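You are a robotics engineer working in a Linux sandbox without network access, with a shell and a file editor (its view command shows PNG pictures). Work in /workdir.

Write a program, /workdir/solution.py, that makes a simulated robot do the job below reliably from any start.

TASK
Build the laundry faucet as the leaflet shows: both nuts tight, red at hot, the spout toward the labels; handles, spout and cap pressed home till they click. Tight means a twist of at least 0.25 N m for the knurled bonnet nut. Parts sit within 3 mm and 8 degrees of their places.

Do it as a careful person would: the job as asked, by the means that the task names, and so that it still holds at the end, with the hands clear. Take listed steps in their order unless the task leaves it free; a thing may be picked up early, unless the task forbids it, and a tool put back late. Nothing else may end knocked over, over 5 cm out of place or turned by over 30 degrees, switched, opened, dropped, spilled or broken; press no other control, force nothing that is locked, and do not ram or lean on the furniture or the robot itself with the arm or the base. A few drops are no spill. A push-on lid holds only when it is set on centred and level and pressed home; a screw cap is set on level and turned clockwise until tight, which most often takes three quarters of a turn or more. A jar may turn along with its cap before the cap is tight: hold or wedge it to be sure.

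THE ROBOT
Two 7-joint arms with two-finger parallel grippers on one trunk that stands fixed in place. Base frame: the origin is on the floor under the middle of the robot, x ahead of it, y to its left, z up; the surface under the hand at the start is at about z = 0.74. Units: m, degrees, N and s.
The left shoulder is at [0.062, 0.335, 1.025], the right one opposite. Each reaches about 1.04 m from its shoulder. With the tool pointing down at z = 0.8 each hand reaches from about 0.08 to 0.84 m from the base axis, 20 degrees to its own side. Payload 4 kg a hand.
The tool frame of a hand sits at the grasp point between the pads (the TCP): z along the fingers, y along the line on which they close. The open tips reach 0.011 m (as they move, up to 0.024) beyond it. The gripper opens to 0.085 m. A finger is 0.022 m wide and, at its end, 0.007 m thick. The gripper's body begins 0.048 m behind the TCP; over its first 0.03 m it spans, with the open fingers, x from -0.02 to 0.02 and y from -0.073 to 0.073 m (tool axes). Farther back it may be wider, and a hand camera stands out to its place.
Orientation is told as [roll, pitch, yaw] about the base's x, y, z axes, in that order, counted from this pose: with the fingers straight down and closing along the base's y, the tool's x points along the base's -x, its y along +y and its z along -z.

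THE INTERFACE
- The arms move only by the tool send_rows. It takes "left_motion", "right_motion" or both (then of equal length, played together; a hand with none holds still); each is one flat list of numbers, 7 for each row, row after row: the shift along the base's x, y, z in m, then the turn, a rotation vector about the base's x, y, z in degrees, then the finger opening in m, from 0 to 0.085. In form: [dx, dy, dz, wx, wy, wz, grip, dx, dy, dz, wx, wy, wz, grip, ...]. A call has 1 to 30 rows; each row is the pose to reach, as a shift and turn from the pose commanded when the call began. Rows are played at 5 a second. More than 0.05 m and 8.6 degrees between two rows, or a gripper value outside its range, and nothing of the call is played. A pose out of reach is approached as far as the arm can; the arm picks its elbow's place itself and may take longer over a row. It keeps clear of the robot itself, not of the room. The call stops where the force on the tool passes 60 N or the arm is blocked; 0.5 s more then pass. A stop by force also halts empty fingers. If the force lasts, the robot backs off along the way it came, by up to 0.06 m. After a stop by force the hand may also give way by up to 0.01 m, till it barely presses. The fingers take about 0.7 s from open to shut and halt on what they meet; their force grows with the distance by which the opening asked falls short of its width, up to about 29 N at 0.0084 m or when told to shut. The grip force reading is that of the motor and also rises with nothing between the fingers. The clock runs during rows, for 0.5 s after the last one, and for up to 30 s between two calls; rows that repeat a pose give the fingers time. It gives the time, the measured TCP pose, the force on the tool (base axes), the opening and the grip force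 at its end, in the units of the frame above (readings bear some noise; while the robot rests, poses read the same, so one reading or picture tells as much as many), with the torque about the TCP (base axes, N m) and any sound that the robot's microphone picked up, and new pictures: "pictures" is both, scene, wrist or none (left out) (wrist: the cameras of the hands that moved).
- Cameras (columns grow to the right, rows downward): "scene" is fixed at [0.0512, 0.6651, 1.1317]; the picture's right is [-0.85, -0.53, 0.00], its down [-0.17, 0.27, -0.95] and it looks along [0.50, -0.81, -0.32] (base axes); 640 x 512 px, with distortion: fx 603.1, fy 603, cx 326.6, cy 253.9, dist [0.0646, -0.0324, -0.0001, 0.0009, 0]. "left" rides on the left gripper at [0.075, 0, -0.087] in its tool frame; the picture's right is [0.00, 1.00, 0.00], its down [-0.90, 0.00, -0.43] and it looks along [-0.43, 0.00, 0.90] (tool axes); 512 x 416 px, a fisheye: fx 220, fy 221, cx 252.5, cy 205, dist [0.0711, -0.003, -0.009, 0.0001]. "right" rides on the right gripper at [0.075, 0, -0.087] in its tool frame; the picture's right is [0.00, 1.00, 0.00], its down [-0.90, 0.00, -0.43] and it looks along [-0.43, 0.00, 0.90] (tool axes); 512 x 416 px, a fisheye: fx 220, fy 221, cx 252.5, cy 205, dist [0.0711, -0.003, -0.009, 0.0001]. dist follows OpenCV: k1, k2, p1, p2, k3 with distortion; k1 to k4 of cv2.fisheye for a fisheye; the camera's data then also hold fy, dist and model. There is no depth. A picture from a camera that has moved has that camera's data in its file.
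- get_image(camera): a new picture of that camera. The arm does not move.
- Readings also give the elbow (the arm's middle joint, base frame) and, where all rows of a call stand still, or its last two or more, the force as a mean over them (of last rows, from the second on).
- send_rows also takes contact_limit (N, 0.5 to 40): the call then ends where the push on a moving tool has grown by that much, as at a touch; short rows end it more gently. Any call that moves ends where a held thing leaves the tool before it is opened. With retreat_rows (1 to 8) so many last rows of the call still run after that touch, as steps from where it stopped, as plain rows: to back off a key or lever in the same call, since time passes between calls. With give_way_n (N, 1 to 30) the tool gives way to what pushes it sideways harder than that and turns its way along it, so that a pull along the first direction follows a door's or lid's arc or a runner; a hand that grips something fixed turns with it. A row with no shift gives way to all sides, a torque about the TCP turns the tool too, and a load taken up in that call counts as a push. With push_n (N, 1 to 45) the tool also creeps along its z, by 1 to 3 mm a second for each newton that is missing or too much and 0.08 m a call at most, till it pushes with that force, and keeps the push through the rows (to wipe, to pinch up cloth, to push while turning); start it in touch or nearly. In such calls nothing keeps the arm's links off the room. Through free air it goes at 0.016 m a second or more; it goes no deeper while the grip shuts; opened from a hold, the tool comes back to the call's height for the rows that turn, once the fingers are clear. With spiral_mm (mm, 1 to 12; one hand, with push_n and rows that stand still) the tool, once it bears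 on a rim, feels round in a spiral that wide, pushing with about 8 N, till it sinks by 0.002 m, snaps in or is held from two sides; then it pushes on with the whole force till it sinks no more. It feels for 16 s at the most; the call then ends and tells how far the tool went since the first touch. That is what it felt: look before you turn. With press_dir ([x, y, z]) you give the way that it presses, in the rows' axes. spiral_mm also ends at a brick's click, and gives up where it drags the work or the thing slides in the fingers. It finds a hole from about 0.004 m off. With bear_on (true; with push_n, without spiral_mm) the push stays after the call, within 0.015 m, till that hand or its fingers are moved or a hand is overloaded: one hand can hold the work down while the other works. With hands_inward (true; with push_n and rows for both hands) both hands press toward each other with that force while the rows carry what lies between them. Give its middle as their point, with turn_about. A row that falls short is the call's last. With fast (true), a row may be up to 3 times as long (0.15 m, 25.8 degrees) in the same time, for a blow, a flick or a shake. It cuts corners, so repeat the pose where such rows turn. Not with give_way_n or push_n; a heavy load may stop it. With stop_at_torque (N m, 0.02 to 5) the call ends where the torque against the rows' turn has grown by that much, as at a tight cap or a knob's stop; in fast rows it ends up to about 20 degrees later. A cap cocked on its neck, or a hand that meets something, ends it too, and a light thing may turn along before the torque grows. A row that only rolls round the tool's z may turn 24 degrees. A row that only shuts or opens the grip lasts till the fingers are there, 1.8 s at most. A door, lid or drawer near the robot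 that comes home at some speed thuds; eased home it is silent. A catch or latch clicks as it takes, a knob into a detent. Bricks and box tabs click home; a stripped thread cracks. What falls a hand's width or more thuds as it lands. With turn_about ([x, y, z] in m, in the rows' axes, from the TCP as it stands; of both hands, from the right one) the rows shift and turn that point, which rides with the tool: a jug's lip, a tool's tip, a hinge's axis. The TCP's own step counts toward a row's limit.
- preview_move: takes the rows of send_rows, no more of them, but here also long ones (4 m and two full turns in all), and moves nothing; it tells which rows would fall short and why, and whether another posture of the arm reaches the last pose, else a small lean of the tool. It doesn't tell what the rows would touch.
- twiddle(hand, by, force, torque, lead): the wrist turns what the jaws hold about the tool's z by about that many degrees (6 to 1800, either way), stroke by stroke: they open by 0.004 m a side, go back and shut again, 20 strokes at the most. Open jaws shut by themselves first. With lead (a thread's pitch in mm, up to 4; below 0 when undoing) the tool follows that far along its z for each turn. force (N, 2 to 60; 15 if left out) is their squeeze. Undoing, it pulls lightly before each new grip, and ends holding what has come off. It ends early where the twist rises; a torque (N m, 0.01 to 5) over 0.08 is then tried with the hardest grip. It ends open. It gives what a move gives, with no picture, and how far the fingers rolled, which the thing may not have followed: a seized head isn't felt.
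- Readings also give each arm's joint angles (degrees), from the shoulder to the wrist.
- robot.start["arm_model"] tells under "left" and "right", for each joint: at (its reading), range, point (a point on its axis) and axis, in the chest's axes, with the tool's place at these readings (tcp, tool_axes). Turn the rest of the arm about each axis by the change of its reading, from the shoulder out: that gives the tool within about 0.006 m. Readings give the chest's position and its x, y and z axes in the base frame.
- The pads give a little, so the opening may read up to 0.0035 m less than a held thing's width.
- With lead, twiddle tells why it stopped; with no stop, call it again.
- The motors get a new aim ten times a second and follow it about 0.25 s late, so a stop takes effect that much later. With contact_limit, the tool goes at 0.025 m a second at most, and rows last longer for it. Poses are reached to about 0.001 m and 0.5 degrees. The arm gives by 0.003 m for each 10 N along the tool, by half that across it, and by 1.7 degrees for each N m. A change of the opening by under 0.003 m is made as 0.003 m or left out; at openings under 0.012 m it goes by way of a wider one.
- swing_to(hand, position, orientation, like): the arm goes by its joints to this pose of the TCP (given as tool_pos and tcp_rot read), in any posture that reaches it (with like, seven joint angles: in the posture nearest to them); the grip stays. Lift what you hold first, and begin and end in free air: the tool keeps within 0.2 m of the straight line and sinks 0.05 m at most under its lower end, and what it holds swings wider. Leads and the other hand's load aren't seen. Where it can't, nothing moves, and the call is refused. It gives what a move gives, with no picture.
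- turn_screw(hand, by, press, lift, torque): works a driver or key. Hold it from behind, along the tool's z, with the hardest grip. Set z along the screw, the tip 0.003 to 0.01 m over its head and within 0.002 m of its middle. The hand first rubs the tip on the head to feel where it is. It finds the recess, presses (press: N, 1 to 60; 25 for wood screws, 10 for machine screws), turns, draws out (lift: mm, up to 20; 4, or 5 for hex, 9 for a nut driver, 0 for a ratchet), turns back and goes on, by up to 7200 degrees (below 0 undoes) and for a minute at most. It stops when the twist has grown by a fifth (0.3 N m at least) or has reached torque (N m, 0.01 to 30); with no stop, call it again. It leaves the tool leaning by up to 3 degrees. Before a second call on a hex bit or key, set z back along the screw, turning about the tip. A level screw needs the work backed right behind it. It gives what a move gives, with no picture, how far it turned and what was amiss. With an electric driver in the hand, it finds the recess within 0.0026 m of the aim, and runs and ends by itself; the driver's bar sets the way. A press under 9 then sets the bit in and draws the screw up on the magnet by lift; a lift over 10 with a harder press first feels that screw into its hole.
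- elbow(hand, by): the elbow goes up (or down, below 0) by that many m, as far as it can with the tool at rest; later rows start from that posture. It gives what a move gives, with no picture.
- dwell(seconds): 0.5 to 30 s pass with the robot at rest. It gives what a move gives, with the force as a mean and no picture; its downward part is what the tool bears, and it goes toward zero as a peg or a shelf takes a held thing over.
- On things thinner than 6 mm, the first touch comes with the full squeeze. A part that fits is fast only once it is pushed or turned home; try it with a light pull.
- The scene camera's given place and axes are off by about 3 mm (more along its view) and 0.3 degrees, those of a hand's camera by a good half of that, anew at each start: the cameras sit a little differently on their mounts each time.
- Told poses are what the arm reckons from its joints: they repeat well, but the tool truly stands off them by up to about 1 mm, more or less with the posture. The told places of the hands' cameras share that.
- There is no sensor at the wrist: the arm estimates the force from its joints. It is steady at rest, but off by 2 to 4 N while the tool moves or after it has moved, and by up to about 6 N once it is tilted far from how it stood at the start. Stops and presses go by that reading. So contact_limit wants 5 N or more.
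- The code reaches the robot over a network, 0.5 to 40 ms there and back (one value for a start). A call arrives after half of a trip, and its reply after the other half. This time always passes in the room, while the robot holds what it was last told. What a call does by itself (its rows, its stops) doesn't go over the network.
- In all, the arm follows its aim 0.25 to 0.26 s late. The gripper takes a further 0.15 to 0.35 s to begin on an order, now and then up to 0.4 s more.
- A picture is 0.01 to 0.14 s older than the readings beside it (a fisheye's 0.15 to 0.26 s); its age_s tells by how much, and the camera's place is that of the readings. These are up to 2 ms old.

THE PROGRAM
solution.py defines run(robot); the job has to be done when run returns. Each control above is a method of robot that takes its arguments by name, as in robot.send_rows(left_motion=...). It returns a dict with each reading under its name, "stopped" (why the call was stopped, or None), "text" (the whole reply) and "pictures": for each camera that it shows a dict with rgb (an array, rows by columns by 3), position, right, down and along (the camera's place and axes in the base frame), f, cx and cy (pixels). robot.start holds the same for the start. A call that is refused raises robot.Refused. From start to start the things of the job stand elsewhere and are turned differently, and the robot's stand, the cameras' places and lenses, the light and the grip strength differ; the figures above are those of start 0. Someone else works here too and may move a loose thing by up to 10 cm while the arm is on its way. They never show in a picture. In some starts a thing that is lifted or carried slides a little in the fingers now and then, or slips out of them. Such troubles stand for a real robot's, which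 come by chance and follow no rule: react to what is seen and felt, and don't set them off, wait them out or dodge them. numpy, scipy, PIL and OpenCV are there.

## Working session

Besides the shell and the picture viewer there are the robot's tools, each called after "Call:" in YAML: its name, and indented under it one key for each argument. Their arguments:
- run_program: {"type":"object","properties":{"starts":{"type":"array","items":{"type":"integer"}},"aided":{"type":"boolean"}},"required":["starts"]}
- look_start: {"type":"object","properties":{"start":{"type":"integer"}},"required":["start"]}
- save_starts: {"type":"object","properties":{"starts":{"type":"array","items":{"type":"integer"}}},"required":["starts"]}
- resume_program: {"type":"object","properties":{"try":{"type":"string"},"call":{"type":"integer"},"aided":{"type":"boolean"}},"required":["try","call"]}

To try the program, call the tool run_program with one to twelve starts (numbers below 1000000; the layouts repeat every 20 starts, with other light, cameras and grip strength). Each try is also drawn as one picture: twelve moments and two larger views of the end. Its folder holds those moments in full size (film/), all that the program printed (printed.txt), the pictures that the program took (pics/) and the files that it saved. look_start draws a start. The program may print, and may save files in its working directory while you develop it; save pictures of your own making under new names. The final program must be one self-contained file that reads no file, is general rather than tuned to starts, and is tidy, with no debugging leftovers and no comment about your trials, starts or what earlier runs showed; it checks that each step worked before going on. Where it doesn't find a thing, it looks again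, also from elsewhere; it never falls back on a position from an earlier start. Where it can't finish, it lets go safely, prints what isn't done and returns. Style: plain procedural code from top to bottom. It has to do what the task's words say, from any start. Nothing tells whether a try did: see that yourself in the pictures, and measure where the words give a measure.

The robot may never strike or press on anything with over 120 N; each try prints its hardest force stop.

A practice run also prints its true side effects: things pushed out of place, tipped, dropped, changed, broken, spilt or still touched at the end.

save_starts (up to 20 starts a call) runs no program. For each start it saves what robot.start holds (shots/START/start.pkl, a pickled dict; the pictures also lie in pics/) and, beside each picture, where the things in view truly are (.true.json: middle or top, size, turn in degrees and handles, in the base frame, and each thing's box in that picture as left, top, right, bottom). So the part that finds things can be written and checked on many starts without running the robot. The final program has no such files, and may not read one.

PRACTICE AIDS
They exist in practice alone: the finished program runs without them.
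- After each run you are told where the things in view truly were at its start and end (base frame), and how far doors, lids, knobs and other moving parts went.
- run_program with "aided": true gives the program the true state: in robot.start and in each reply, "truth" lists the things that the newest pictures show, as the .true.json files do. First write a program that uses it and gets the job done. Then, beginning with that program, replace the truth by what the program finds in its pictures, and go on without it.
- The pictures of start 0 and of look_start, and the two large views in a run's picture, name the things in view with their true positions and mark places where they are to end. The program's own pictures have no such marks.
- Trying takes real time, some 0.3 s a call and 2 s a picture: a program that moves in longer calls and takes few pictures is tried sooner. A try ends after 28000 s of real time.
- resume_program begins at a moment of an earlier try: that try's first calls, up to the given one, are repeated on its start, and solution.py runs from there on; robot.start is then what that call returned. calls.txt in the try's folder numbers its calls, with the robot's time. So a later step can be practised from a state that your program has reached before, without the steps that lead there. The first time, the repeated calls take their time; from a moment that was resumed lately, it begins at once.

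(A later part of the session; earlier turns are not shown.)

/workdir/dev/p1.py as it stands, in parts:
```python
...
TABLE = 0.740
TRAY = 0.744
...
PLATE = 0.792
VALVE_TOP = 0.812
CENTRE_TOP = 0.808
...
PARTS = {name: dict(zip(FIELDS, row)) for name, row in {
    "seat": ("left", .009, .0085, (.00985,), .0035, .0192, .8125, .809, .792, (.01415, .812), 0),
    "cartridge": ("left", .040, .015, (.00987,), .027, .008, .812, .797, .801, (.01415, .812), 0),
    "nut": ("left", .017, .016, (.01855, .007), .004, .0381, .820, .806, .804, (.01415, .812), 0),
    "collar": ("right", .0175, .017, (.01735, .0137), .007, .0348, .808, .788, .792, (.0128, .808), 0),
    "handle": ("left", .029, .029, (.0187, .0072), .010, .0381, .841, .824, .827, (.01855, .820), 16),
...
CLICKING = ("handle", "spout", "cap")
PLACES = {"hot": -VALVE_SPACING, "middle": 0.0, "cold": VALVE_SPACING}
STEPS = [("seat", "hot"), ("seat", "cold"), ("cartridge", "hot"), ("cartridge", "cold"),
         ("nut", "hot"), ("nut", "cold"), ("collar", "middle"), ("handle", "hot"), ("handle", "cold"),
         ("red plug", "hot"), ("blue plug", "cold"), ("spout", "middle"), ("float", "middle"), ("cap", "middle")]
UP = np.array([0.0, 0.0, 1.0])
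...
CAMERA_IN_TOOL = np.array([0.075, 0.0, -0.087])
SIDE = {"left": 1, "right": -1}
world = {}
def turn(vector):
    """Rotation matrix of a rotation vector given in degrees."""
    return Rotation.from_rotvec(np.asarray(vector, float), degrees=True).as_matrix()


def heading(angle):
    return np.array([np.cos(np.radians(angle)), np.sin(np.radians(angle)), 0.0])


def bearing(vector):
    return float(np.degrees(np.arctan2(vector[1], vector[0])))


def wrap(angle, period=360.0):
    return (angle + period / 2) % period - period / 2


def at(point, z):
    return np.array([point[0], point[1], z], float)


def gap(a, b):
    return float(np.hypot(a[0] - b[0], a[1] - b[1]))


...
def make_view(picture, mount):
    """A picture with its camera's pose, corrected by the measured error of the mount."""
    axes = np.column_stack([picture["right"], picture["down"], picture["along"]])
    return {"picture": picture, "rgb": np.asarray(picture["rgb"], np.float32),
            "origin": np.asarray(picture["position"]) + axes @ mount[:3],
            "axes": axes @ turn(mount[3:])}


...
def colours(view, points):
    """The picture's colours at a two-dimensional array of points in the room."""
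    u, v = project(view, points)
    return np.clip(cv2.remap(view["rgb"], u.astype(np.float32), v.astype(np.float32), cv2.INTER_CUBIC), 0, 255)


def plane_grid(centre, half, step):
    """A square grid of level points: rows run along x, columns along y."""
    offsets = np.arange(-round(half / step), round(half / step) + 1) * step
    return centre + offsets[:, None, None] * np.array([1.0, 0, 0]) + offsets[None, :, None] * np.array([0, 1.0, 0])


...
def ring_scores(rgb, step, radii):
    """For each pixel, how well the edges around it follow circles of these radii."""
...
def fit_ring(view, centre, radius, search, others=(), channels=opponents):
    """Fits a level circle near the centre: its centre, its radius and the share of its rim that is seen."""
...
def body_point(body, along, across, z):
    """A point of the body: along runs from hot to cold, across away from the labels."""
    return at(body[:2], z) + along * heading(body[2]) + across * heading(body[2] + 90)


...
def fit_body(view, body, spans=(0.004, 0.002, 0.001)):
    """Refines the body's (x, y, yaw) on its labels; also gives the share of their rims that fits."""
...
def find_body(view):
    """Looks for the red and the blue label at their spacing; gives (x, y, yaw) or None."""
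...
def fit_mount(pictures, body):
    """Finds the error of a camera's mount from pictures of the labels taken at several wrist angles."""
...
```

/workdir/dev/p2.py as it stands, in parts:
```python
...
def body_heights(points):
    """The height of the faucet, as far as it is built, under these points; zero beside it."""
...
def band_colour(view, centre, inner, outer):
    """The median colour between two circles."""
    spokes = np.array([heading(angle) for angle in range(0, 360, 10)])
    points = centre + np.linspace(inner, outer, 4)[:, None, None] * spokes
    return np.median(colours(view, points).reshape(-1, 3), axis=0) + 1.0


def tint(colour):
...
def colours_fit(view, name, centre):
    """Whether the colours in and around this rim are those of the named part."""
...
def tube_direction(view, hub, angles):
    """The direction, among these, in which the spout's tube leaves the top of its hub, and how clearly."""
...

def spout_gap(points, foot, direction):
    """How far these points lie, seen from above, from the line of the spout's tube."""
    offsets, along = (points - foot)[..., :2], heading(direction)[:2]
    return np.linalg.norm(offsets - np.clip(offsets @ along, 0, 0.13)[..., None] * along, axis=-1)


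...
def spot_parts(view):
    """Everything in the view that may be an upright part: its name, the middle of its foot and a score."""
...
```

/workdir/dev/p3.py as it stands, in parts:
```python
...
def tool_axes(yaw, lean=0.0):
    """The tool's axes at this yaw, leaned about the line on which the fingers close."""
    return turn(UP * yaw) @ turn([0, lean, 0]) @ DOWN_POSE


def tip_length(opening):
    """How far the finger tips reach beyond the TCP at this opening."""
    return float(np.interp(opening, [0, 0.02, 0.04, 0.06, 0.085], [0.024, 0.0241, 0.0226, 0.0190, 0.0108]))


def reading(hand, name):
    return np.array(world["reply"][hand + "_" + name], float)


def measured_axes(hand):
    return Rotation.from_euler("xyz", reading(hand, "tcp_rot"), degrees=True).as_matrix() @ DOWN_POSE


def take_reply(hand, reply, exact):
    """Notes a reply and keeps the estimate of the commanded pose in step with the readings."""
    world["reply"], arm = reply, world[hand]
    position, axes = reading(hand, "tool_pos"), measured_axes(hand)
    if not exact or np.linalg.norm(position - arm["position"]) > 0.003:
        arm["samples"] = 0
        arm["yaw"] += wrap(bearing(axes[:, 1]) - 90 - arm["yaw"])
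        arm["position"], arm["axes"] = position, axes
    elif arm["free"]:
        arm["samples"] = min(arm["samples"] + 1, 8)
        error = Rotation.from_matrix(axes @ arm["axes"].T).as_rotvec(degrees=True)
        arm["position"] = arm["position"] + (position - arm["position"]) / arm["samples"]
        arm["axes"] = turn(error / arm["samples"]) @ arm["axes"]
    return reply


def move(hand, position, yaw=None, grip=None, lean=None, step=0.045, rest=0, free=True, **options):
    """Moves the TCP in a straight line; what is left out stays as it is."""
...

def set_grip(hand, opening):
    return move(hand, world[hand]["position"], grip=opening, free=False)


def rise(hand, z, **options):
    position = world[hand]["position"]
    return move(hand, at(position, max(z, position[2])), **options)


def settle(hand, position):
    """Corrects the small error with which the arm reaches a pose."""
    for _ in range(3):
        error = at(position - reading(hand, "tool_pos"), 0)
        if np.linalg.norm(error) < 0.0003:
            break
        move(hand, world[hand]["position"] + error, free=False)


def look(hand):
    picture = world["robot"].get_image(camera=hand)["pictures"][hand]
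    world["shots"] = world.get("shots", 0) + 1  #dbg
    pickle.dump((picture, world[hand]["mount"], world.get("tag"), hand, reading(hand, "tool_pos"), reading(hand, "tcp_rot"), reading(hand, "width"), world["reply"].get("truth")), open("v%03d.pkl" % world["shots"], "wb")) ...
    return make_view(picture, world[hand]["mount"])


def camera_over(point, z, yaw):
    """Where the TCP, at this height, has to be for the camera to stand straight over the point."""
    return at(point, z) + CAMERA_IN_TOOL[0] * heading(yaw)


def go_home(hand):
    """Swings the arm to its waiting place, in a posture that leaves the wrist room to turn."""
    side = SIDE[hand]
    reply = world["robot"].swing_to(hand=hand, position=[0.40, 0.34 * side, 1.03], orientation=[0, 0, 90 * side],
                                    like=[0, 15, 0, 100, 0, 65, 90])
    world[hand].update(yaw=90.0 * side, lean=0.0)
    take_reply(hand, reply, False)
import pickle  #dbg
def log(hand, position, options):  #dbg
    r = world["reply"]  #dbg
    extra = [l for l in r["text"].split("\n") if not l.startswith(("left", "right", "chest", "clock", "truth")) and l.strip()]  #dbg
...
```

```bash
cd /workdir/dev; python3 - <<'E'
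s=open('p2.py').read()
s=s[:s.index("def spout_gap")]+'''def spot_parts(view, hand):
    """Everything in the view that may be one of this hand's parts, standing upright."""
    step, found = 0.001, []
    flat = plane_grid(at(view["origin"], 0), 0.85 * (view["origin"][2] - TRAY), step)
    floor = np.maximum(body_heights(flat), TRAY)
    for name, part in PARTS.items():
        if part["hand"] != hand or all(done in world["done"] for done in STEPS if done[0] == name):
            continue
        grid = flat + (floor[..., None] + part["level"]) * UP
        scores = ring_scores(colours(view, grid), step, part["radii"])
        scores[floor > PLATE] = 0
        peaks = (scores > 0.42) & (scores == cv2.dilate(scores, np.ones((25, 25), np.uint8)))
        for centre, score in zip(grid[peaks], scores[peaks]):
            radius, foot = max(part["radii"]), centre - part["level"] * UP
            ground = "body" if foot[2] > TRAY + 0.01 else tint(band_colour(view, foot, radius + 0.008, radius + 0.022))
            if ground not in ("teal", "wood", "body") or not colours_fit(view, name, centre):
                continue
            if ground == "wood":
                foot += (centre - view["origin"]) * (TRAY - TABLE) / (view["origin"][2] - centre[2])
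            tube, clarity = tube_direction(view, centre, np.arange(0, 360, 2)) if name == "spout" else (0.0, 1.0)
            if clarity > 0.15:
                found.append({"name": name, "foot": foot, "tube": tube, "score": score + 0.2 * (ground == "teal")})
    return found


def measure_part(view, name, foot, search, least=0.55):
    """The exact middle of the foot of this part, standing near here, or None."""
    part = PARTS[name]
    centre, radius, share = fit_ring(view, foot + part["level"] * UP, part["radii"][0], search, part["radii"][1:])
    note("  measure", name, np.round(centre, 4), "d", np.round((centre - foot)[:2] * 1e3, 1), "dr", round((radius - part["radii"][0]) * 1e3, 2), "share", round(share, 2), colours_fit(view, name, centre))  #dbg
    if share > least and abs(radius - part["radii"][0]) < 0.00055 and colours_fit(view, name, centre):
        return centre - part["level"] * UP
    return None


def room_heights(points, but=None):
    """The height of what stands under these points, leaving out the part at the given place."""
    heights = np.maximum(body_heights(points), TABLE)
    for item in world["loose"]:
        if but is None or gap(item["foot"], but) > 0.02:
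            part, offsets = PARTS[item["name"]], (points - item["foot"])[..., :2]
            if item["name"] == "spout":
                along = heading(item["tube"])[:2]
                offsets = offsets - np.clip(offsets @ along, 0, 0.135)[..., None] * along
            under = np.linalg.norm(offsets, axis=-1) < max(part["radii"]) + 0.004
            heights[under] = np.maximum(heights[under], item["foot"][2] + part["height"])
    return heights
'''
open('p2.py','w').write(s)

s=open('p3.py').read()
s=s.replace('''    if not exact or np.linalg.norm(position - arm["position"]) > 0.003:''','''    world["clicked"] = world["clicked"] or "snap" in reply["text"] or "click" in reply["text"]
    if not exact or arm["free"] and np.linalg.norm(position - arm["position"]) > 0.003:''')
s=s[:s.index("def set_grip")]+'''def set_grip(hand, opening):
    move(hand, world[hand]["position"], grip=opening, free=False)


def rise(hand, z):
    """Goes straight up to this height; says whether it got there."""
    position = world[hand]["position"]
    return position[2] > z - 0.002 or not move(hand, at(position, z), step=0.03)["stopped"]


def cruise_height(hand):
    """A TCP height at which the fingers and their load pass over the faucet and all parts."""
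    return max(0.83, *world["tops"].values()) + 0.018 + world[hand]["drop"]


def travel(hand, target, yaw, grip=None, rest=0):
    """Goes up, across and down to the target; says whether it got there."""
    cruise = cruise_height(hand)
    if not rise(hand, cruise):
        return False
    if target[2] < cruise - 0.001 and move(hand, at(target, cruise), yaw, grip)["stopped"]:
        return False
    return not move(hand, target, yaw, grip, step=0.045 if target[2] > cruise - 0.001 else 0.025, rest=rest)["stopped"]


def settle(hand, position):
    """Corrects the small sideways error with which the arm has reached a pose in free air."""
    error = at(position - reading(hand, "tool_pos"), 0)
    if np.linalg.norm(error) > 0.0005:
        move(hand, world[hand]["position"] + error, free=False)


def lower(hand, z, force=6.0, step=0.002):
    """Goes straight down to this height, or till the push has grown by the force; says whether it has."""
    return bool(move(hand, at(world[hand]["position"], z), step=step, free=False, contact_limit=force)["stopped"])


def press(hand, force):
    """Presses down on what the hand touches, then takes the load off."""
    lower(hand, world[hand]["position"][2] - 0.003 - 0.0003 * force, force, step=0.0012)
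    move(hand, reading(hand, "tool_pos"), free=False)


def let_go(hand, opening):
    """Opens the fingers, makes sure that they have opened, and rises clear."""
    for _ in range(3):
        set_grip(hand, opening)
        if reading(hand, "width") > opening - 0.003:
            break
    world[hand].update(drop=tip_length(0), held=None)
    for _ in range(2):
        rise(hand, cruise_height(hand))


def look(hand):
    reply = world["robot"].get_image(camera=hand)
    keep_shot(hand, reply)  #dbg
    return make_view(reply["pictures"][hand], world[hand]["mount"])


def camera_over(point, z, yaw):
    """Where the TCP, at this height, has to be for the camera to stand straight over the point."""
    return at(point, z) + CAMERA_IN_TOOL[0] * heading(yaw)


def handy_yaw(hand, yaw, period=360.0):
    """The yaw, among those a period apart, that leaves the wrist most room."""
    middle = 150.0 * SIDE[hand]
    return middle + wrap(yaw - middle, period)


def overlap(position, yaw, opening, but=None):
    """How far the fingers, the gripper and the camera at this pose would reach into things, summed."""
    half, tip = opening / 2, tip_length(opening)
    fingers = ((half, tip), (half + 0.008, tip), (half + 0.018, -0.005), (half + 0.028, -0.03), (0.073, -0.048))
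    outline = [(x, side * y, z) for side in (-1, 1) for x in (-0.011, 0, 0.011) for y, z in fingers]
    outline += [(x, y, -0.055) for x in (0.03, 0.055, 0.08, 0.105) for y in (-0.025, 0, 0.025)]
    points = position + np.array(outline) @ tool_axes(yaw).T
    return float(np.maximum(room_heights(points, but) + 0.002 - points[:, 2], 0).sum())


def go_home(hand):
    """Swings the arm to its waiting place, in a posture that leaves the wrist room to turn."""
    side = SIDE[hand]
    rise(hand, cruise_height(hand) + 0.06)
    reply = world["robot"].swing_to(hand=hand, position=[0.40, 0.34 * side, 1.03], orientation=[0, 0, 90 * side],
                                    like=[0, 15, 0, 100, 0, 65, 90])
    world[hand].update(yaw=90.0 * side, lean=0.0)
    take_reply(hand, reply, False)
    log(hand, world[hand]["position"], "home")  #dbg
import pickle  #dbg
np.set_printoptions(suppress=True, linewidth=200)  #dbg
def note(*a):  #dbg
    with open("log.txt", "a") as f: print(*a, file=f)  #dbg
def keep_shot(hand, reply):  #dbg
    world["shots"] = world.get("shots", 0) + 1  #dbg
    note("   shot", world["shots"], world.get("tag"))  #dbg
    pickle.dump((reply["pictures"][hand], world[hand]["mount"], world.get("tag"), hand, reading(hand, "tool_pos"), reading(hand, "tcp_rot"), reading(hand, "width"), reply.get("truth"), dict(body=world["body"], held=world[hand]["held"], tops=dict(world["tops"]), done=list(world["done"]))), open("v%03d.pkl" % world["shots"], "wb"))  #dbg
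def log(hand, position, options):  #dbg
    r = world["reply"]  #dbg
    extra = [l for l in r["text"].split("\\n") if not l.startswith(("left", "right", "chest", "clock", "truth")) and l.strip()]  #dbg
    note("   t%.1f" % r["clock"], hand[0], np.round(reading(hand, "tool_pos") * 1e3, 1), "e", np.round((reading(hand, "tool_pos") - position) * 1e3, 1), r[hand + "_tcp_rot"], "F", r[hand + "_ft_force"], "w", r[hand + "_width"], r[hand + "_grasp_force"], options or "", " ".join(extra)[:330])  #dbg
'''
open('p3.py','w').write(s)
E
cat > p4.py <<'E'


# ---------------------------------------------------------------- finding things

def look_down(hand, point, z, yaw, grip=None):
    """Takes a picture with the camera straight over the point; None if the hand was stopped on its way."""
    return look(hand) if travel(hand, camera_over(point, z, yaw), yaw, grip, rest=2) else None


def locate_body(hand):
    """Looks for the faucet's body from one place over the table after another."""
    world["tag"] = "locate"  #dbg
    side = SIDE[hand]
    known = [] if world["body"] is None else [world["body"]]
    for x, y, *_ in known + [(0.5, 0.0), (0.5, -0.12 * side), (0.38, 0.05), (0.62, -0.05), (0.5, 0.2 * side)]:
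        view = look_down(hand, (x, y - 0.04 * side), 1.0, 90.0 * side)
        body = view and find_body(view)
        if body is not None:
            world["body"] = body
            return True
    return False


def calibrate(hand):
    """Measures how the hand's camera sits on its mount, by looking at the labels from four sides."""
    for attempt in range(3):
        if (attempt or world["body"] is None) and not locate_body(hand):
            continue
        world["tag"] = "calibrate"  #dbg
        pictures, point = [], body_point(world["body"], 0, -0.02, 0)
        for yaw, z in ((90, 0.93), (30, 0.85), (120, 0.85), (210, 0.85)):
            yaw *= SIDE[hand]
            move(hand, camera_over(point, z, yaw), yaw, 0.085, rest=2)
            pictures.append(look(hand)["picture"])
        body = find_body(make_view(pictures[0], np.zeros(6)))
        if body is not None:
            mount, body, good = fit_mount(pictures, body)
            if good:
                world[hand]["mount"], world["body"] = mount, body
                return True
    return False


def note_parts(hand, view):
    """Brings the list of loose parts up to date with what the view shows."""
    found = spot_parts(view, hand)
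    world["loose"] = found + [old for old in world["loose"] if gap(old["foot"], view["origin"]) > 0.05 and
                              all(gap(old["foot"], new["foot"]) > 0.02 for new in found)]
    note("  parts", [(i["name"], np.round(i["foot"], 3).tolist(), round(float(i["score"]), 2)) for i in found])  #dbg


def look_close(name, foot, yaw):
    """Looks at a supposed part from straight above; gives its exact place, or None if it isn't there."""
    world["tag"] = name + " close"  #dbg
    hand, z = PARTS[name]["hand"], 0.86
    while overlap(camera_over(foot, z - 0.008, yaw), yaw, open_width(name)) > 0:
        z += 0.01
    view = look_down(hand, foot, z, yaw, open_width(name))
    if view is None:
        return None
    note_parts(hand, view)
    foot = measure_part(view, name, foot, 0.009)
    if foot is None:
        return None
    item = {"name": name, "foot": foot, "tube": 0.0}
    if name == "spout":
        hub = foot + PARTS[name]["level"] * UP
        rough, clarity = tube_direction(view, hub, np.arange(0, 360, 2))
        item["tube"] = tube_direction(view, hub, rough + np.arange(-3, 3, 0.25))[0]
        note("  tube", item["tube"], clarity)  #dbg
        if clarity < 0.15:
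            return None
    return item


def find_part(name, near):
    """Finds a part of this kind: where one was seen last, or else from one place over the table after another."""
    hand = PARTS[name]["hand"]
    side, body = SIDE[hand], at(world["body"], 0)
    spots = [body + [x, y * side, 0] for x, y in ((0, 0.3), (0, 0.08), (-0.1, 0.42), (0.1, 0.42), (-0.14, 0.15),
                                                  (0.12, 0.22), (-0.1, -0.05), (0, -0.14))]
    for yaw in (90.0 * side, 170.0 * side):
        tried = []
        for spot in [near] + spots:
            if spot is not None:
                world["tag"] = name + " survey"  #dbg
                view = look_down(hand, spot, 0.99, yaw)
                if view is not None:
                    note_parts(hand, view)
            for _ in range(4):
                left = [item for item in world["loose"] if item["name"] == name
                        and all(gap(item["foot"], foot) > 0.012 for foot in tried)]
                if not left:
                    break
                best = max(left, key=lambda item: item["score"] - (0 if near is None else 3 * gap(item["foot"], near)))
                tried.append(best["foot"])
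                item = look_close(name, best["foot"], yaw)
                if item is not None:
                    return item
    return None


# ---------------------------------------------------------------- picking up

def open_width(name):
    return 2 * max(PARTS[name]["radii"]) + 0.02


def grasp_yaw(item, position, attempt):
    """A yaw at which the fingers have room; they take the spout's hub in line with its tube."""
    name = item["name"]
    hand = PARTS[name]["hand"]
    middle = 165.0 * SIDE[hand]
    if name == "spout":
        swing = world["body"][2] - 90 - item["tube"]
        return min((middle + wrap(item["tube"] + angle - middle) for angle in (90, -90)),
                   key=lambda yaw: max(abs(yaw - middle), abs(wrap(yaw + swing - middle))))
    liked = (90, 90, 180, 135, 225)[attempt % 5]
    return SIDE[hand] * min(range(45, 271, 15), key=lambda yaw: abs(yaw - liked) * 2e-5 +
                            overlap(position, yaw * SIDE[hand], open_width(name), item["foot"]))


def held_foot(hand):
    """Where the foot of the held part is, if it hasn't slid in the fingers."""
    return reading(hand, "tool_pos") + world[hand]["axes"] @ world[hand]["held"]["offset"]


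def still_held(hand, view=None):
    """Whether the part is between the fingers: by their opening, or for the soft seat by the picture."""
    name = world[hand]["held"]["name"]
    if name == "seat" and view is not None:
        ahead = np.array([[-0.0075, 0.0075], [-0.019, 0.021]])[..., None] * world[hand]["axes"][:, 0]
        ring, beyond = colours(view, held_foot(hand) + 0.006 * UP + ahead).mean(axis=2)
        note("  seat in hand", ring, beyond)  #dbg
        return ring.min() < 0.6 * beyond.max()
    return abs(reading(hand, "width") - PARTS[name]["width"]) < 0.003


def pick_up(item, attempt, sure):
    """Grips the part and lifts it; says whether it is in the hand."""
    name, foot = item["name"], item["foot"]
    part, opening = PARTS[name], open_width(name)
    hand, drop = part["hand"], part["tips"] + tip_length(part["width"])
    grasp = foot + drop * UP
    yaw = grasp_yaw(item, grasp, attempt)
    if not travel(hand, foot + (part["height"] + 0.008 + tip_length(opening)) * UP, yaw, opening, rest=1):
        return False
    world["tag"] = name + " hover"  #dbg
    if not sure:
        centre, _, share = fit_ring(look(hand), foot + part["level"] * UP, part["radii"][0], 0.005, part["radii"][1:])
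        note("  hover", name, np.round((centre - foot)[:2] * 1e3, 1), round(_ * 1e3, 2), round(share, 2))  #dbg
        if share < 0.3 or gap(centre, foot) > 0.003:
            return False
    settle(hand, grasp)
    if lower(hand, grasp[2], force=8, step=0.004):
        return False
    set_grip(hand, 0.0185 if name == "seat" else 0.0)
    offset = tool_axes(yaw).T @ (foot - reading(hand, "tool_pos")) * [1, 0, 1]
    world[hand].update(drop=drop, held={"name": name, "offset": offset, "tube": item["tube"] - yaw,
                                        "from": grasp, "yaw": yaw})
    world["tag"] = name + " lifted"; name != "seat" and DEV and look(hand)  #dbg
    if still_held(hand) and rise(hand, cruise_height(hand)) and still_held(hand, look(hand) if name == "seat" else None):
        world["loose"] = [other for other in world["loose"] if gap(other["foot"], foot) > 0.02]
        return True
    let_go(hand, opening)
    return False


def put_back(hand):
    """Sets the held part down where it was taken from."""
    held = world[hand]["held"]
    if still_held(hand) and travel(hand, held["from"] + 0.03 * UP, held["yaw"]):
        lower(hand, held["from"][2] - (0 if held["name"] == "seat" else 0.004))
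    let_go(hand, open_width(held["name"]))


# ---------------------------------------------------------------- fitting

def working_yaw(hand):
    """A yaw with the fingers across the body, and a held spout pointing toward the labels."""
    held = world[hand]["held"]
    if held and held["name"] == "spout":
        return 165.0 * SIDE[hand] + wrap(world["body"][2] - 90 - held["tube"] - 165.0 * SIDE[hand])
    return handy_yaw(hand, world["body"][2], 180)


def look_at_place(hand, place):
    """Looks down on one of the body's places, and finds the body anew if it has been moved."""
    for _ in range(3):
        view = look_down(hand, body_point(world["body"], PLACES[place], 0, 0), cruise_height(hand), working_yaw(hand))
        if view is None:
            break
        body, share = fit_body(view, world["body"])
        note("  body", np.round(body, 4), round(share, 2))  #dbg
        if share > 0.25 and gap(body, world["body"]) < 0.006:
            world["body"] = body
            return view
        locate_body(hand)
    return None


def hover_over(name, place):
    """Brings the held part just over its place; says whether it got there."""
    hand, (radius, z), before = PARTS[name]["hand"], PARTS[name]["mark"], None
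    for _ in range(3):
        world["tag"] = name + " aim"  #dbg
        view = look_at_place(hand, place)
        if view is None or not still_held(hand):
            return False
        target = body_point(world["body"], PLACES[place], 0, z)
        centre, found, share = fit_ring(view, target, radius, 0.002)
        note("  mark", np.round((centre - target)[:2] * 1e3, 2), round((found - radius) * 1e3, 2), round(share, 2))  #dbg
        if share > 0.6 and abs(found - radius) < 0.0006 and gap(centre, target) < 0.002:
            target = centre
        yaw = working_yaw(hand)
        hover = at(target, world["tops"][place] + 0.012) - tool_axes(yaw) @ world[hand]["held"]["offset"]
        if not travel(hand, hover, yaw, rest=1):
            return False
        world["tag"] = name + " above"  #dbg
        share = fit_body(look(hand), world["body"], (0.0015,))[1]
        note("  above", round(share, 2), np.round(target, 4))  #dbg
        if share > 0.12 or before is not None and gap(before, target) < 0.002:
            settle(hand, hover)
            return still_held(hand)
        before = target
    return False


def insert(name):
    """Lowers the held part into its place, feeling for the hole if it meets the rim; says whether it is in."""
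    part = PARTS[name]
    hand = part["hand"]
    touched = lower(hand, part["lowest"] + world[hand]["drop"])
    note("  FOOT", name, round(held_foot(hand)[2], 4), touched)  #dbg
    if held_foot(hand)[2] > part["mouth"] - 0.002 and still_held(hand):
        move(hand, world[hand]["position"], rest=3, free=False, push_n=8, spiral_mm=3)
        move(hand, reading(hand, "tool_pos"), free=False)
        note("  FOOT after spiral", name, round(held_foot(hand)[2], 4))  #dbg
    return held_foot(hand)[2] < part["mouth"] - 0.002 and still_held(hand)


def tighten(hand):
    """Screws the nut down till it takes the torque; says whether it did."""
    for _ in range(5):
        reply = world["robot"].twiddle(hand=hand, by=1080, force=15, torque=0.4, lead=1.5)
        world[hand].update(yaw=SIDE[hand] * (165.0 - reply[hand + "_joint angles"][6]), grip=reply[hand + "_width"])
        take_reply(hand, reply, False)
        log(hand, world[hand]["position"], "twiddle")  #dbg
        if "rose to the torque" in reply["text"]:
            return True
    return False


def press_from_above(name, place):
    """Presses a part home with the shut finger tips, till it clicks or is felt to be down."""
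    part = PARTS[name]
    hand, top = part["hand"], part["home"] + part["height"] + tip_length(0)
    for force in (30, 40, 40):
        world["tag"] = name + " press"  #dbg
        if look_at_place(hand, place) is None:
            continue
        travel(hand, body_point(world["body"], PLACES[place], 0, top + 0.012), working_yaw(hand), 0.0)
        if lower(hand, top - 0.005):
            note("  TOP", name, round((reading(hand, "tool_pos")[2] - top) * 1e3, 1))  #dbg
            press(hand, force)
            note("  TOP", name, round((reading(hand, "tool_pos")[2] - top) * 1e3, 1))  #dbg
            if world["clicked"] or force == 40 and reading(hand, "tool_pos")[2] < top + 0.0005:
                return True
    return False


def point_spout(hand):
    """Checks that the spout points toward the labels, and swings it there by its hub if it doesn't."""
    part = PARTS["spout"]
    for _ in range(4):
        world["tag"] = "spout direction"  #dbg
        view = look_at_place(hand, "middle")
        if view is None:
            continue
        hub, wanted = body_point(world["body"], 0, 0, part["home"] + part["level"]), world["body"][2] - 90
        error = tube_direction(view, hub, wanted + np.arange(-40, 40.1, 0.5))[0] - wanted
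        note("  direction", error)  #dbg
        if abs(error) < 3:
            return True
        yaw = working_yaw(hand)
        travel(hand, hub + 0.032 * UP, yaw + error, open_width("spout"))
        if not lower(hand, part["home"] + part["tips"] + 0.001 + tip_length(part["width"]), force=8, step=0.004):
            set_grip(hand, 0.0)
            move(hand, world[hand]["position"], yaw, free=False, rest=2)
        let_go(hand, open_width("spout"))
    return False


def seen_in_place(name, place):
    """Whether the part shows at its place from above."""
    world["tag"] = name + " check"  #dbg
    view = look_at_place(PARTS[name]["hand"], place)
    view is not None and measure_part(view, name, body_point(world["body"], PLACES[place], 0, PARTS[name]["home"]), 0.002)  #dbg
    return view is not None


def fit_part(name, place):
    """Does one step of the leaflet; says whether it is done."""
    part = PARTS[name]
    hand, near, last = part["hand"], None, None
    for attempt in range(7):
        note("STEP", name, place, attempt)  #dbg
        item = find_part(name, near)
        if item is None:
            return False
        sure, near, last = last is not None and gap(last, item["foot"]) < 0.003, item["foot"], item["foot"]
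        if not pick_up(item, attempt, sure):
            continue
        world["clicked"] = False
        if not (hover_over(name, place) and insert(name)):
            if not still_held(hand):
                near = reading(hand, "tool_pos")
            put_back(hand)
            continue
        if part["force"]:
            press(hand, part["force"])
        if name == "spout" and not world["clicked"]:
            press(hand, 40)
        tight = name != "nut" or tighten(hand)
        below, world["tops"][place] = world["tops"][place], max(world["tops"][place], part["home"] + part["height"])
        let_go(hand, open_width(name))
        if not seen_in_place(name, place):
            world["tops"][place], near = below, body_point(world["body"], PLACES[place], 0, 0)
            continue
        if name in CLICKING and not world["clicked"] and not press_from_above(name, place):
            return False
        return tight and (name != "spout" or point_spout(hand))
    return False


def build():
    """Works through the leaflet, one hand at a time, and stops at a step that can't be done."""
    for hand in SIDE:
        go_home(hand)
    if not calibrate("right"):
        return
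    go_home("right")
    if not calibrate("left"):
        return
    busy = "left"
    for name, place in STEPS:
        if PARTS[name]["hand"] != busy:
            go_home(busy)
            busy = PARTS[name]["hand"]
        if not fit_part(name, place):
            return
        world["done"].append((name, place))


def run(robot):
    world.update(robot=robot, reply=robot.start, body=None, loose=[], done=[], clicked=False,
                 tops={"hot": VALVE_TOP, "middle": CENTRE_TOP, "cold": VALVE_TOP})
    for hand in SIDE:
        axes = measured_axes(hand)
        world[hand] = {"position": reading(hand, "tool_pos"), "axes": axes, "yaw": bearing(axes[:, 1]) - 90,
                       "lean": 0.0, "grip": 0.085, "samples": 0, "free": True, "mount": np.zeros(6),
                       "drop": tip_length(0), "held": None}
    try:
        build()
    except robot.Refused as refusal:
        print("The robot refused a move:", refusal)
    for hand in SIDE:
        if world[hand]["held"]:
            put_back(hand)
        if reading(hand, "tool_pos")[2] < 1.02:
            go_home(hand)
    missing = [f"{name} ({place})" for name, place in STEPS if (name, place) not in world["done"]]
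    print("Not done: " + ", ".join(missing) if missing else "The faucet is built.")
DEV = True  #dbg
E
cat p1.py p2.py p3.py p4.py > ../solution.py; cd ..; python3 -c "import solution"; python3 -m pyflakes solution.py 2>&1 | head
```

```text
python3.13: No module named pyflakes
```

Call:
run_program:
  starts: [41,42,47,52]
  aided: true

```text
start 41: the program ran to its end; ended at 793 s after 420 calls; force stops 0; side effects: none; picture: runs/009_start41/film.png
truly, at the start (base frame, m): faucet body middle [0.424, -0.089, 0.776], turned 1.0 degrees; rubber valve seat middle [0.357, 0.219, 0.748], turned -91.0 degrees; valve cartridge middle [0.422, 0.217, 0.764], turned -91.0 degrees; red index plug middle [0.358, -0.311, 0.752], turned -101.0 degrees; rubber valve seat middle [0.355, 0.134, 0.748], turned -91.0 degrees; valve cartridge middle [0.42, 0.132, 0.764], turned -91.0 degrees; blue index plug middle [0.347, -0.37, 0.752], turned -101.0 degrees; spout collar middle [0.558, -0.359, 0.753], turned -101.0 degrees; breaker float middle [0.489, -0.346, 0.755], turned -101.0 degrees; knurled bonnet nut middle [0.49, 0.216, 0.752], turned -91.0 degrees; faucet handle middle [0.565, 0.214, 0.758], turned -91.0 degrees; knurled bonnet nut middle [0.488, 0.131, 0.752], turned -91.0 degrees; faucet handle middle [0.563, 0.129, 0.758], turned -91.0 degrees; swing spout middle [0.462, -0.473, 0.786], turned -101.0 degrees; breaker cap middle [0.417, -0.348, 0.76], turned -101.0 degrees; teal valve tray middle [0.462, 0.182, 0.746], turned -91.0 degrees
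truly, at the end (base frame, m): faucet body middle [0.424, -0.088, 0.776], turned 1.0 degrees; red index plug middle [0.374, -0.088, 0.857], turned 170.0 degrees; blue index plug middle [0.476, -0.087, 0.857], turned 170.0 degrees; spout collar middle [0.425, -0.089, 0.801], turned 168.0 degrees; breaker float middle [0.425, -0.089, 0.874], turned 169.0 degrees; knurled bonnet nut middle [0.475, -0.088, 0.812], turned -21.0 degrees; faucet handle middle [0.476, -0.088, 0.842], turned -6.0 degrees; knurled bonnet nut middle [0.374, -0.089, 0.812], turned -26.0 degrees; faucet handle middle [0.374, -0.089, 0.842], turned -1.0 degrees; swing spout middle [0.425, -0.15, 0.834], turned 0.0 degrees; breaker cap middle [0.424, -0.088, 0.878], turned 166.0 degrees; teal spout tray middle [0.448, -0.399, 0.757], turned -101.0 degrees; teal valve tray middle [0.461, 0.182, 0.746], turned -91.0 degrees; faucet leaflet middle [0.766, -0.189, 0.873], turned -90.0 degrees
The faucet is built.

start 42: the program ran to its end; ended at 728 s after 400 calls; force stops 0; side effects: none; picture: runs/009_start42/film.png
truly, at the start (base frame, m): faucet body middle [0.593, 0.004, 0.776], turned 88.0 degrees; rubber valve seat middle [0.44, 0.35, 0.748], turned -94.0 degrees; valve cartridge middle [0.504, 0.345, 0.764], turned -94.0 degrees; red index plug middle [0.462, -0.179, 0.752], turned -95.0 degrees; rubber valve seat middle [0.434, 0.265, 0.748], turned -94.0 degrees; valve cartridge middle [0.499, 0.261, 0.764], turned -94.0 degrees; blue index plug middle [0.457, -0.239, 0.752], turned -95.0 degrees; spout collar middle [0.665, -0.206, 0.753], turned -95.0 degrees; breaker float middle [0.595, -0.2, 0.755], turned -95.0 degrees; knurled bonnet nut middle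 [0.572, 0.341, 0.752], turned -94.0 degrees; faucet handle middle [0.647, 0.336, 0.758], turned -94.0 degrees; knurled bonnet nut middle [0.567, 0.256, 0.752], turned -94.0 degrees; faucet handle middle [0.642, 0.251, 0.758], turned -94.0 degrees; swing spout middle [0.583, -0.33, 0.786], turned -95.0 degrees; breaker cap middle [0.524, -0.21, 0.76], turned -95.0 degrees; teal spout tray middle [0.56, -0.258, 0.757], turned -95.0 degrees
truly, at the end (base frame, m): faucet body middle [0.593, 0.005, 0.776], turned 88.0 degrees; red index plug middle [0.591, -0.046, 0.857], turned -102.0 degrees; blue index plug middle [0.594, 0.055, 0.857], turned -96.0 degrees; spout collar middle [0.593, 0.004, 0.801], turned -97.0 degrees; knurled bonnet nut middle [0.591, -0.046, 0.812], turned -125.0 degrees; faucet handle middle [0.591, -0.046, 0.842], turned -95.0 degrees; knurled bonnet nut middle [0.594, 0.055, 0.812], turned -127.0 degrees; faucet handle middle [0.594, 0.056, 0.842], turned -96.0 degrees; swing spout middle [0.655, 0.003, 0.834], turned 88.0 degrees; breaker cap middle [0.593, 0.005, 0.878], turned -97.0 degrees; teal valve tray middle [0.542, 0.308, 0.746], turned -94.0 degrees; teal spout tray middle [0.56, -0.258, 0.757], turned -95.0 degrees; hand towel middle [0.127, -0.632, 0.996], its own corners [[0.308, -0.622, 0.824], [-0.042, -0.627, 0.824], [-0.05, -0.653, 0.852], [0.293, -0.647, 0.852]], 7% lying open
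The faucet is built.

start 47: the program ran to its end; ended at 805 s after 430 calls; force stops 0; side effects: none; picture: runs/009_start47/film.png
truly, at the start (base frame, m): faucet body middle [0.566, -0.029, 0.776], turned -154.0 degrees; rubber valve seat middle [0.434, 0.294, 0.748], turned -89.0 degrees; valve cartridge middle [0.499, 0.294, 0.764], turned -89.0 degrees; red index plug middle [0.453, -0.246, 0.752], turned -93.0 degrees; rubber valve seat middle [0.435, 0.209, 0.748], turned -89.0 degrees; valve cartridge middle [0.5, 0.209, 0.764], turned -89.0 degrees; blue index plug middle [0.449, -0.306, 0.752], turned -93.0 degrees; spout collar middle [0.657, -0.268, 0.753], turned -93.0 degrees; breaker float middle [0.587, -0.264, 0.755], turned -93.0 degrees; knurled bonnet nut middle [0.567, 0.295, 0.752], turned -89.0 degrees; faucet handle middle [0.642, 0.296, 0.758], turned -89.0 degrees; knurled bonnet nut middle [0.568, 0.21, 0.752], turned -89.0 degrees; faucet handle middle [0.643, 0.211, 0.758], turned -89.0 degrees; swing spout middle [0.578, -0.394, 0.786], turned -93.0 degrees; breaker cap middle [0.516, -0.275, 0.76], turned -93.0 degrees; teal valve tray middle [0.54, 0.26, 0.746], turned -89.0 degrees
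truly, at the end (base frame, m): faucet body middle [0.566, -0.029, 0.776], turned -154.0 degrees; red index plug middle [0.612, -0.006, 0.857], turned -158.0 degrees; blue index plug middle [0.521, -0.051, 0.857], turned -158.0 degrees; spout collar middle [0.567, -0.028, 0.801], turned -158.0 degrees; breaker float middle [0.567, -0.029, 0.874], turned -158.0 degrees; knurled bonnet nut middle [0.612, -0.007, 0.812], turned -8.0 degrees; faucet handle middle [0.612, -0.007, 0.842], turned 26.0 degrees; knurled bonnet nut middle [0.521, -0.051, 0.812], turned -2.0 degrees; faucet handle middle [0.521, -0.051, 0.842], turned 26.0 degrees; swing spout middle [0.54, 0.027, 0.834], turned -155.0 degrees; breaker cap middle [0.566, -0.029, 0.878], turned -158.0 degrees; teal spout tray middle [0.553, -0.322, 0.757], turned -93.0 degrees; teal valve tray middle [0.54, 0.26, 0.746], turned -89.0 degrees; hand towel middle [0.127, -0.682, 0.996], its own corners [[0.308, -0.672, 0.824], [-0.042, -0.677, 0.824], [-0.05, -0.703, 0.852], [0.293, -0.697, 0.852]], 7% lying open
The faucet is built.

start 52: the program ran to its end; ended at 805 s after 432 calls; force stops 0; side effects: none; picture: runs/009_start52/film.png
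truly, at the start (base frame, m): faucet body middle [0.58, 0.052, 0.776], turned 177.0 degrees; rubber valve seat middle [0.481, 0.381, 0.748], turned -89.0 degrees; valve cartridge middle [0.546, 0.382, 0.764], turned -89.0 degrees; red index plug middle [0.497, -0.169, 0.752], turned -93.0 degrees; rubber valve seat middle [0.482, 0.296, 0.748], turned -89.0 degrees; valve cartridge middle [0.547, 0.297, 0.764], turned -89.0 degrees; blue index plug middle [0.494, -0.229, 0.752], turned -93.0 degrees; spout collar middle [0.701, -0.189, 0.753], turned -93.0 degrees; breaker float middle [0.632, -0.185, 0.755], turned -93.0 degrees; knurled bonnet nut middle [0.614, 0.383, 0.752], turned -89.0 degrees; faucet handle middle [0.689, 0.384, 0.758], turned -89.0 degrees; knurled bonnet nut middle [0.615, 0.298, 0.752], turned -89.0 degrees; faucet handle middle [0.69, 0.299, 0.758], turned -89.0 degrees; swing spout middle [0.624, -0.315, 0.786], turned -93.0 degrees; breaker cap middle [0.561, -0.197, 0.76], turned -93.0 degrees; teal spout tray middle [0.599, -0.244, 0.757], turned -93.0 degrees
truly, at the end (base frame, m): faucet body middle [0.58, 0.052, 0.776], turned 177.0 degrees; red index plug middle [0.63, 0.049, 0.857], turned 174.0 degrees; blue index plug middle [0.528, 0.055, 0.857], turned 172.0 degrees; spout collar middle [0.58, 0.053, 0.801], turned 175.0 degrees; breaker float middle [0.58, 0.052, 0.874], turned 174.0 degrees; knurled bonnet nut middle [0.529, 0.055, 0.812], turned -26.0 degrees; faucet handle middle [0.529, 0.055, 0.842], turned -3.0 degrees; knurled bonnet nut middle [0.631, 0.049, 0.812], turned -34.0 degrees; faucet handle middle [0.63, 0.049, 0.842], turned -2.0 degrees; swing spout middle [0.583, 0.114, 0.834], turned 177.0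 degrees; breaker cap middle [0.58, 0.052, 0.879], turned 172.0 degrees; teal valve tray middle [0.587, 0.347, 0.746], turned -89.0 degrees; teal spout tray middle [0.598, -0.244, 0.757], turned -93.0 degrees; hand towel middle [0.177, -0.632, 0.996], its own corners [[0.358, -0.622, 0.824], [0.008, -0.627, 0.824], [0.0, -0.653, 0.852], [0.343, -0.646, 0.852]], 7% lying open
The faucet is built.
```

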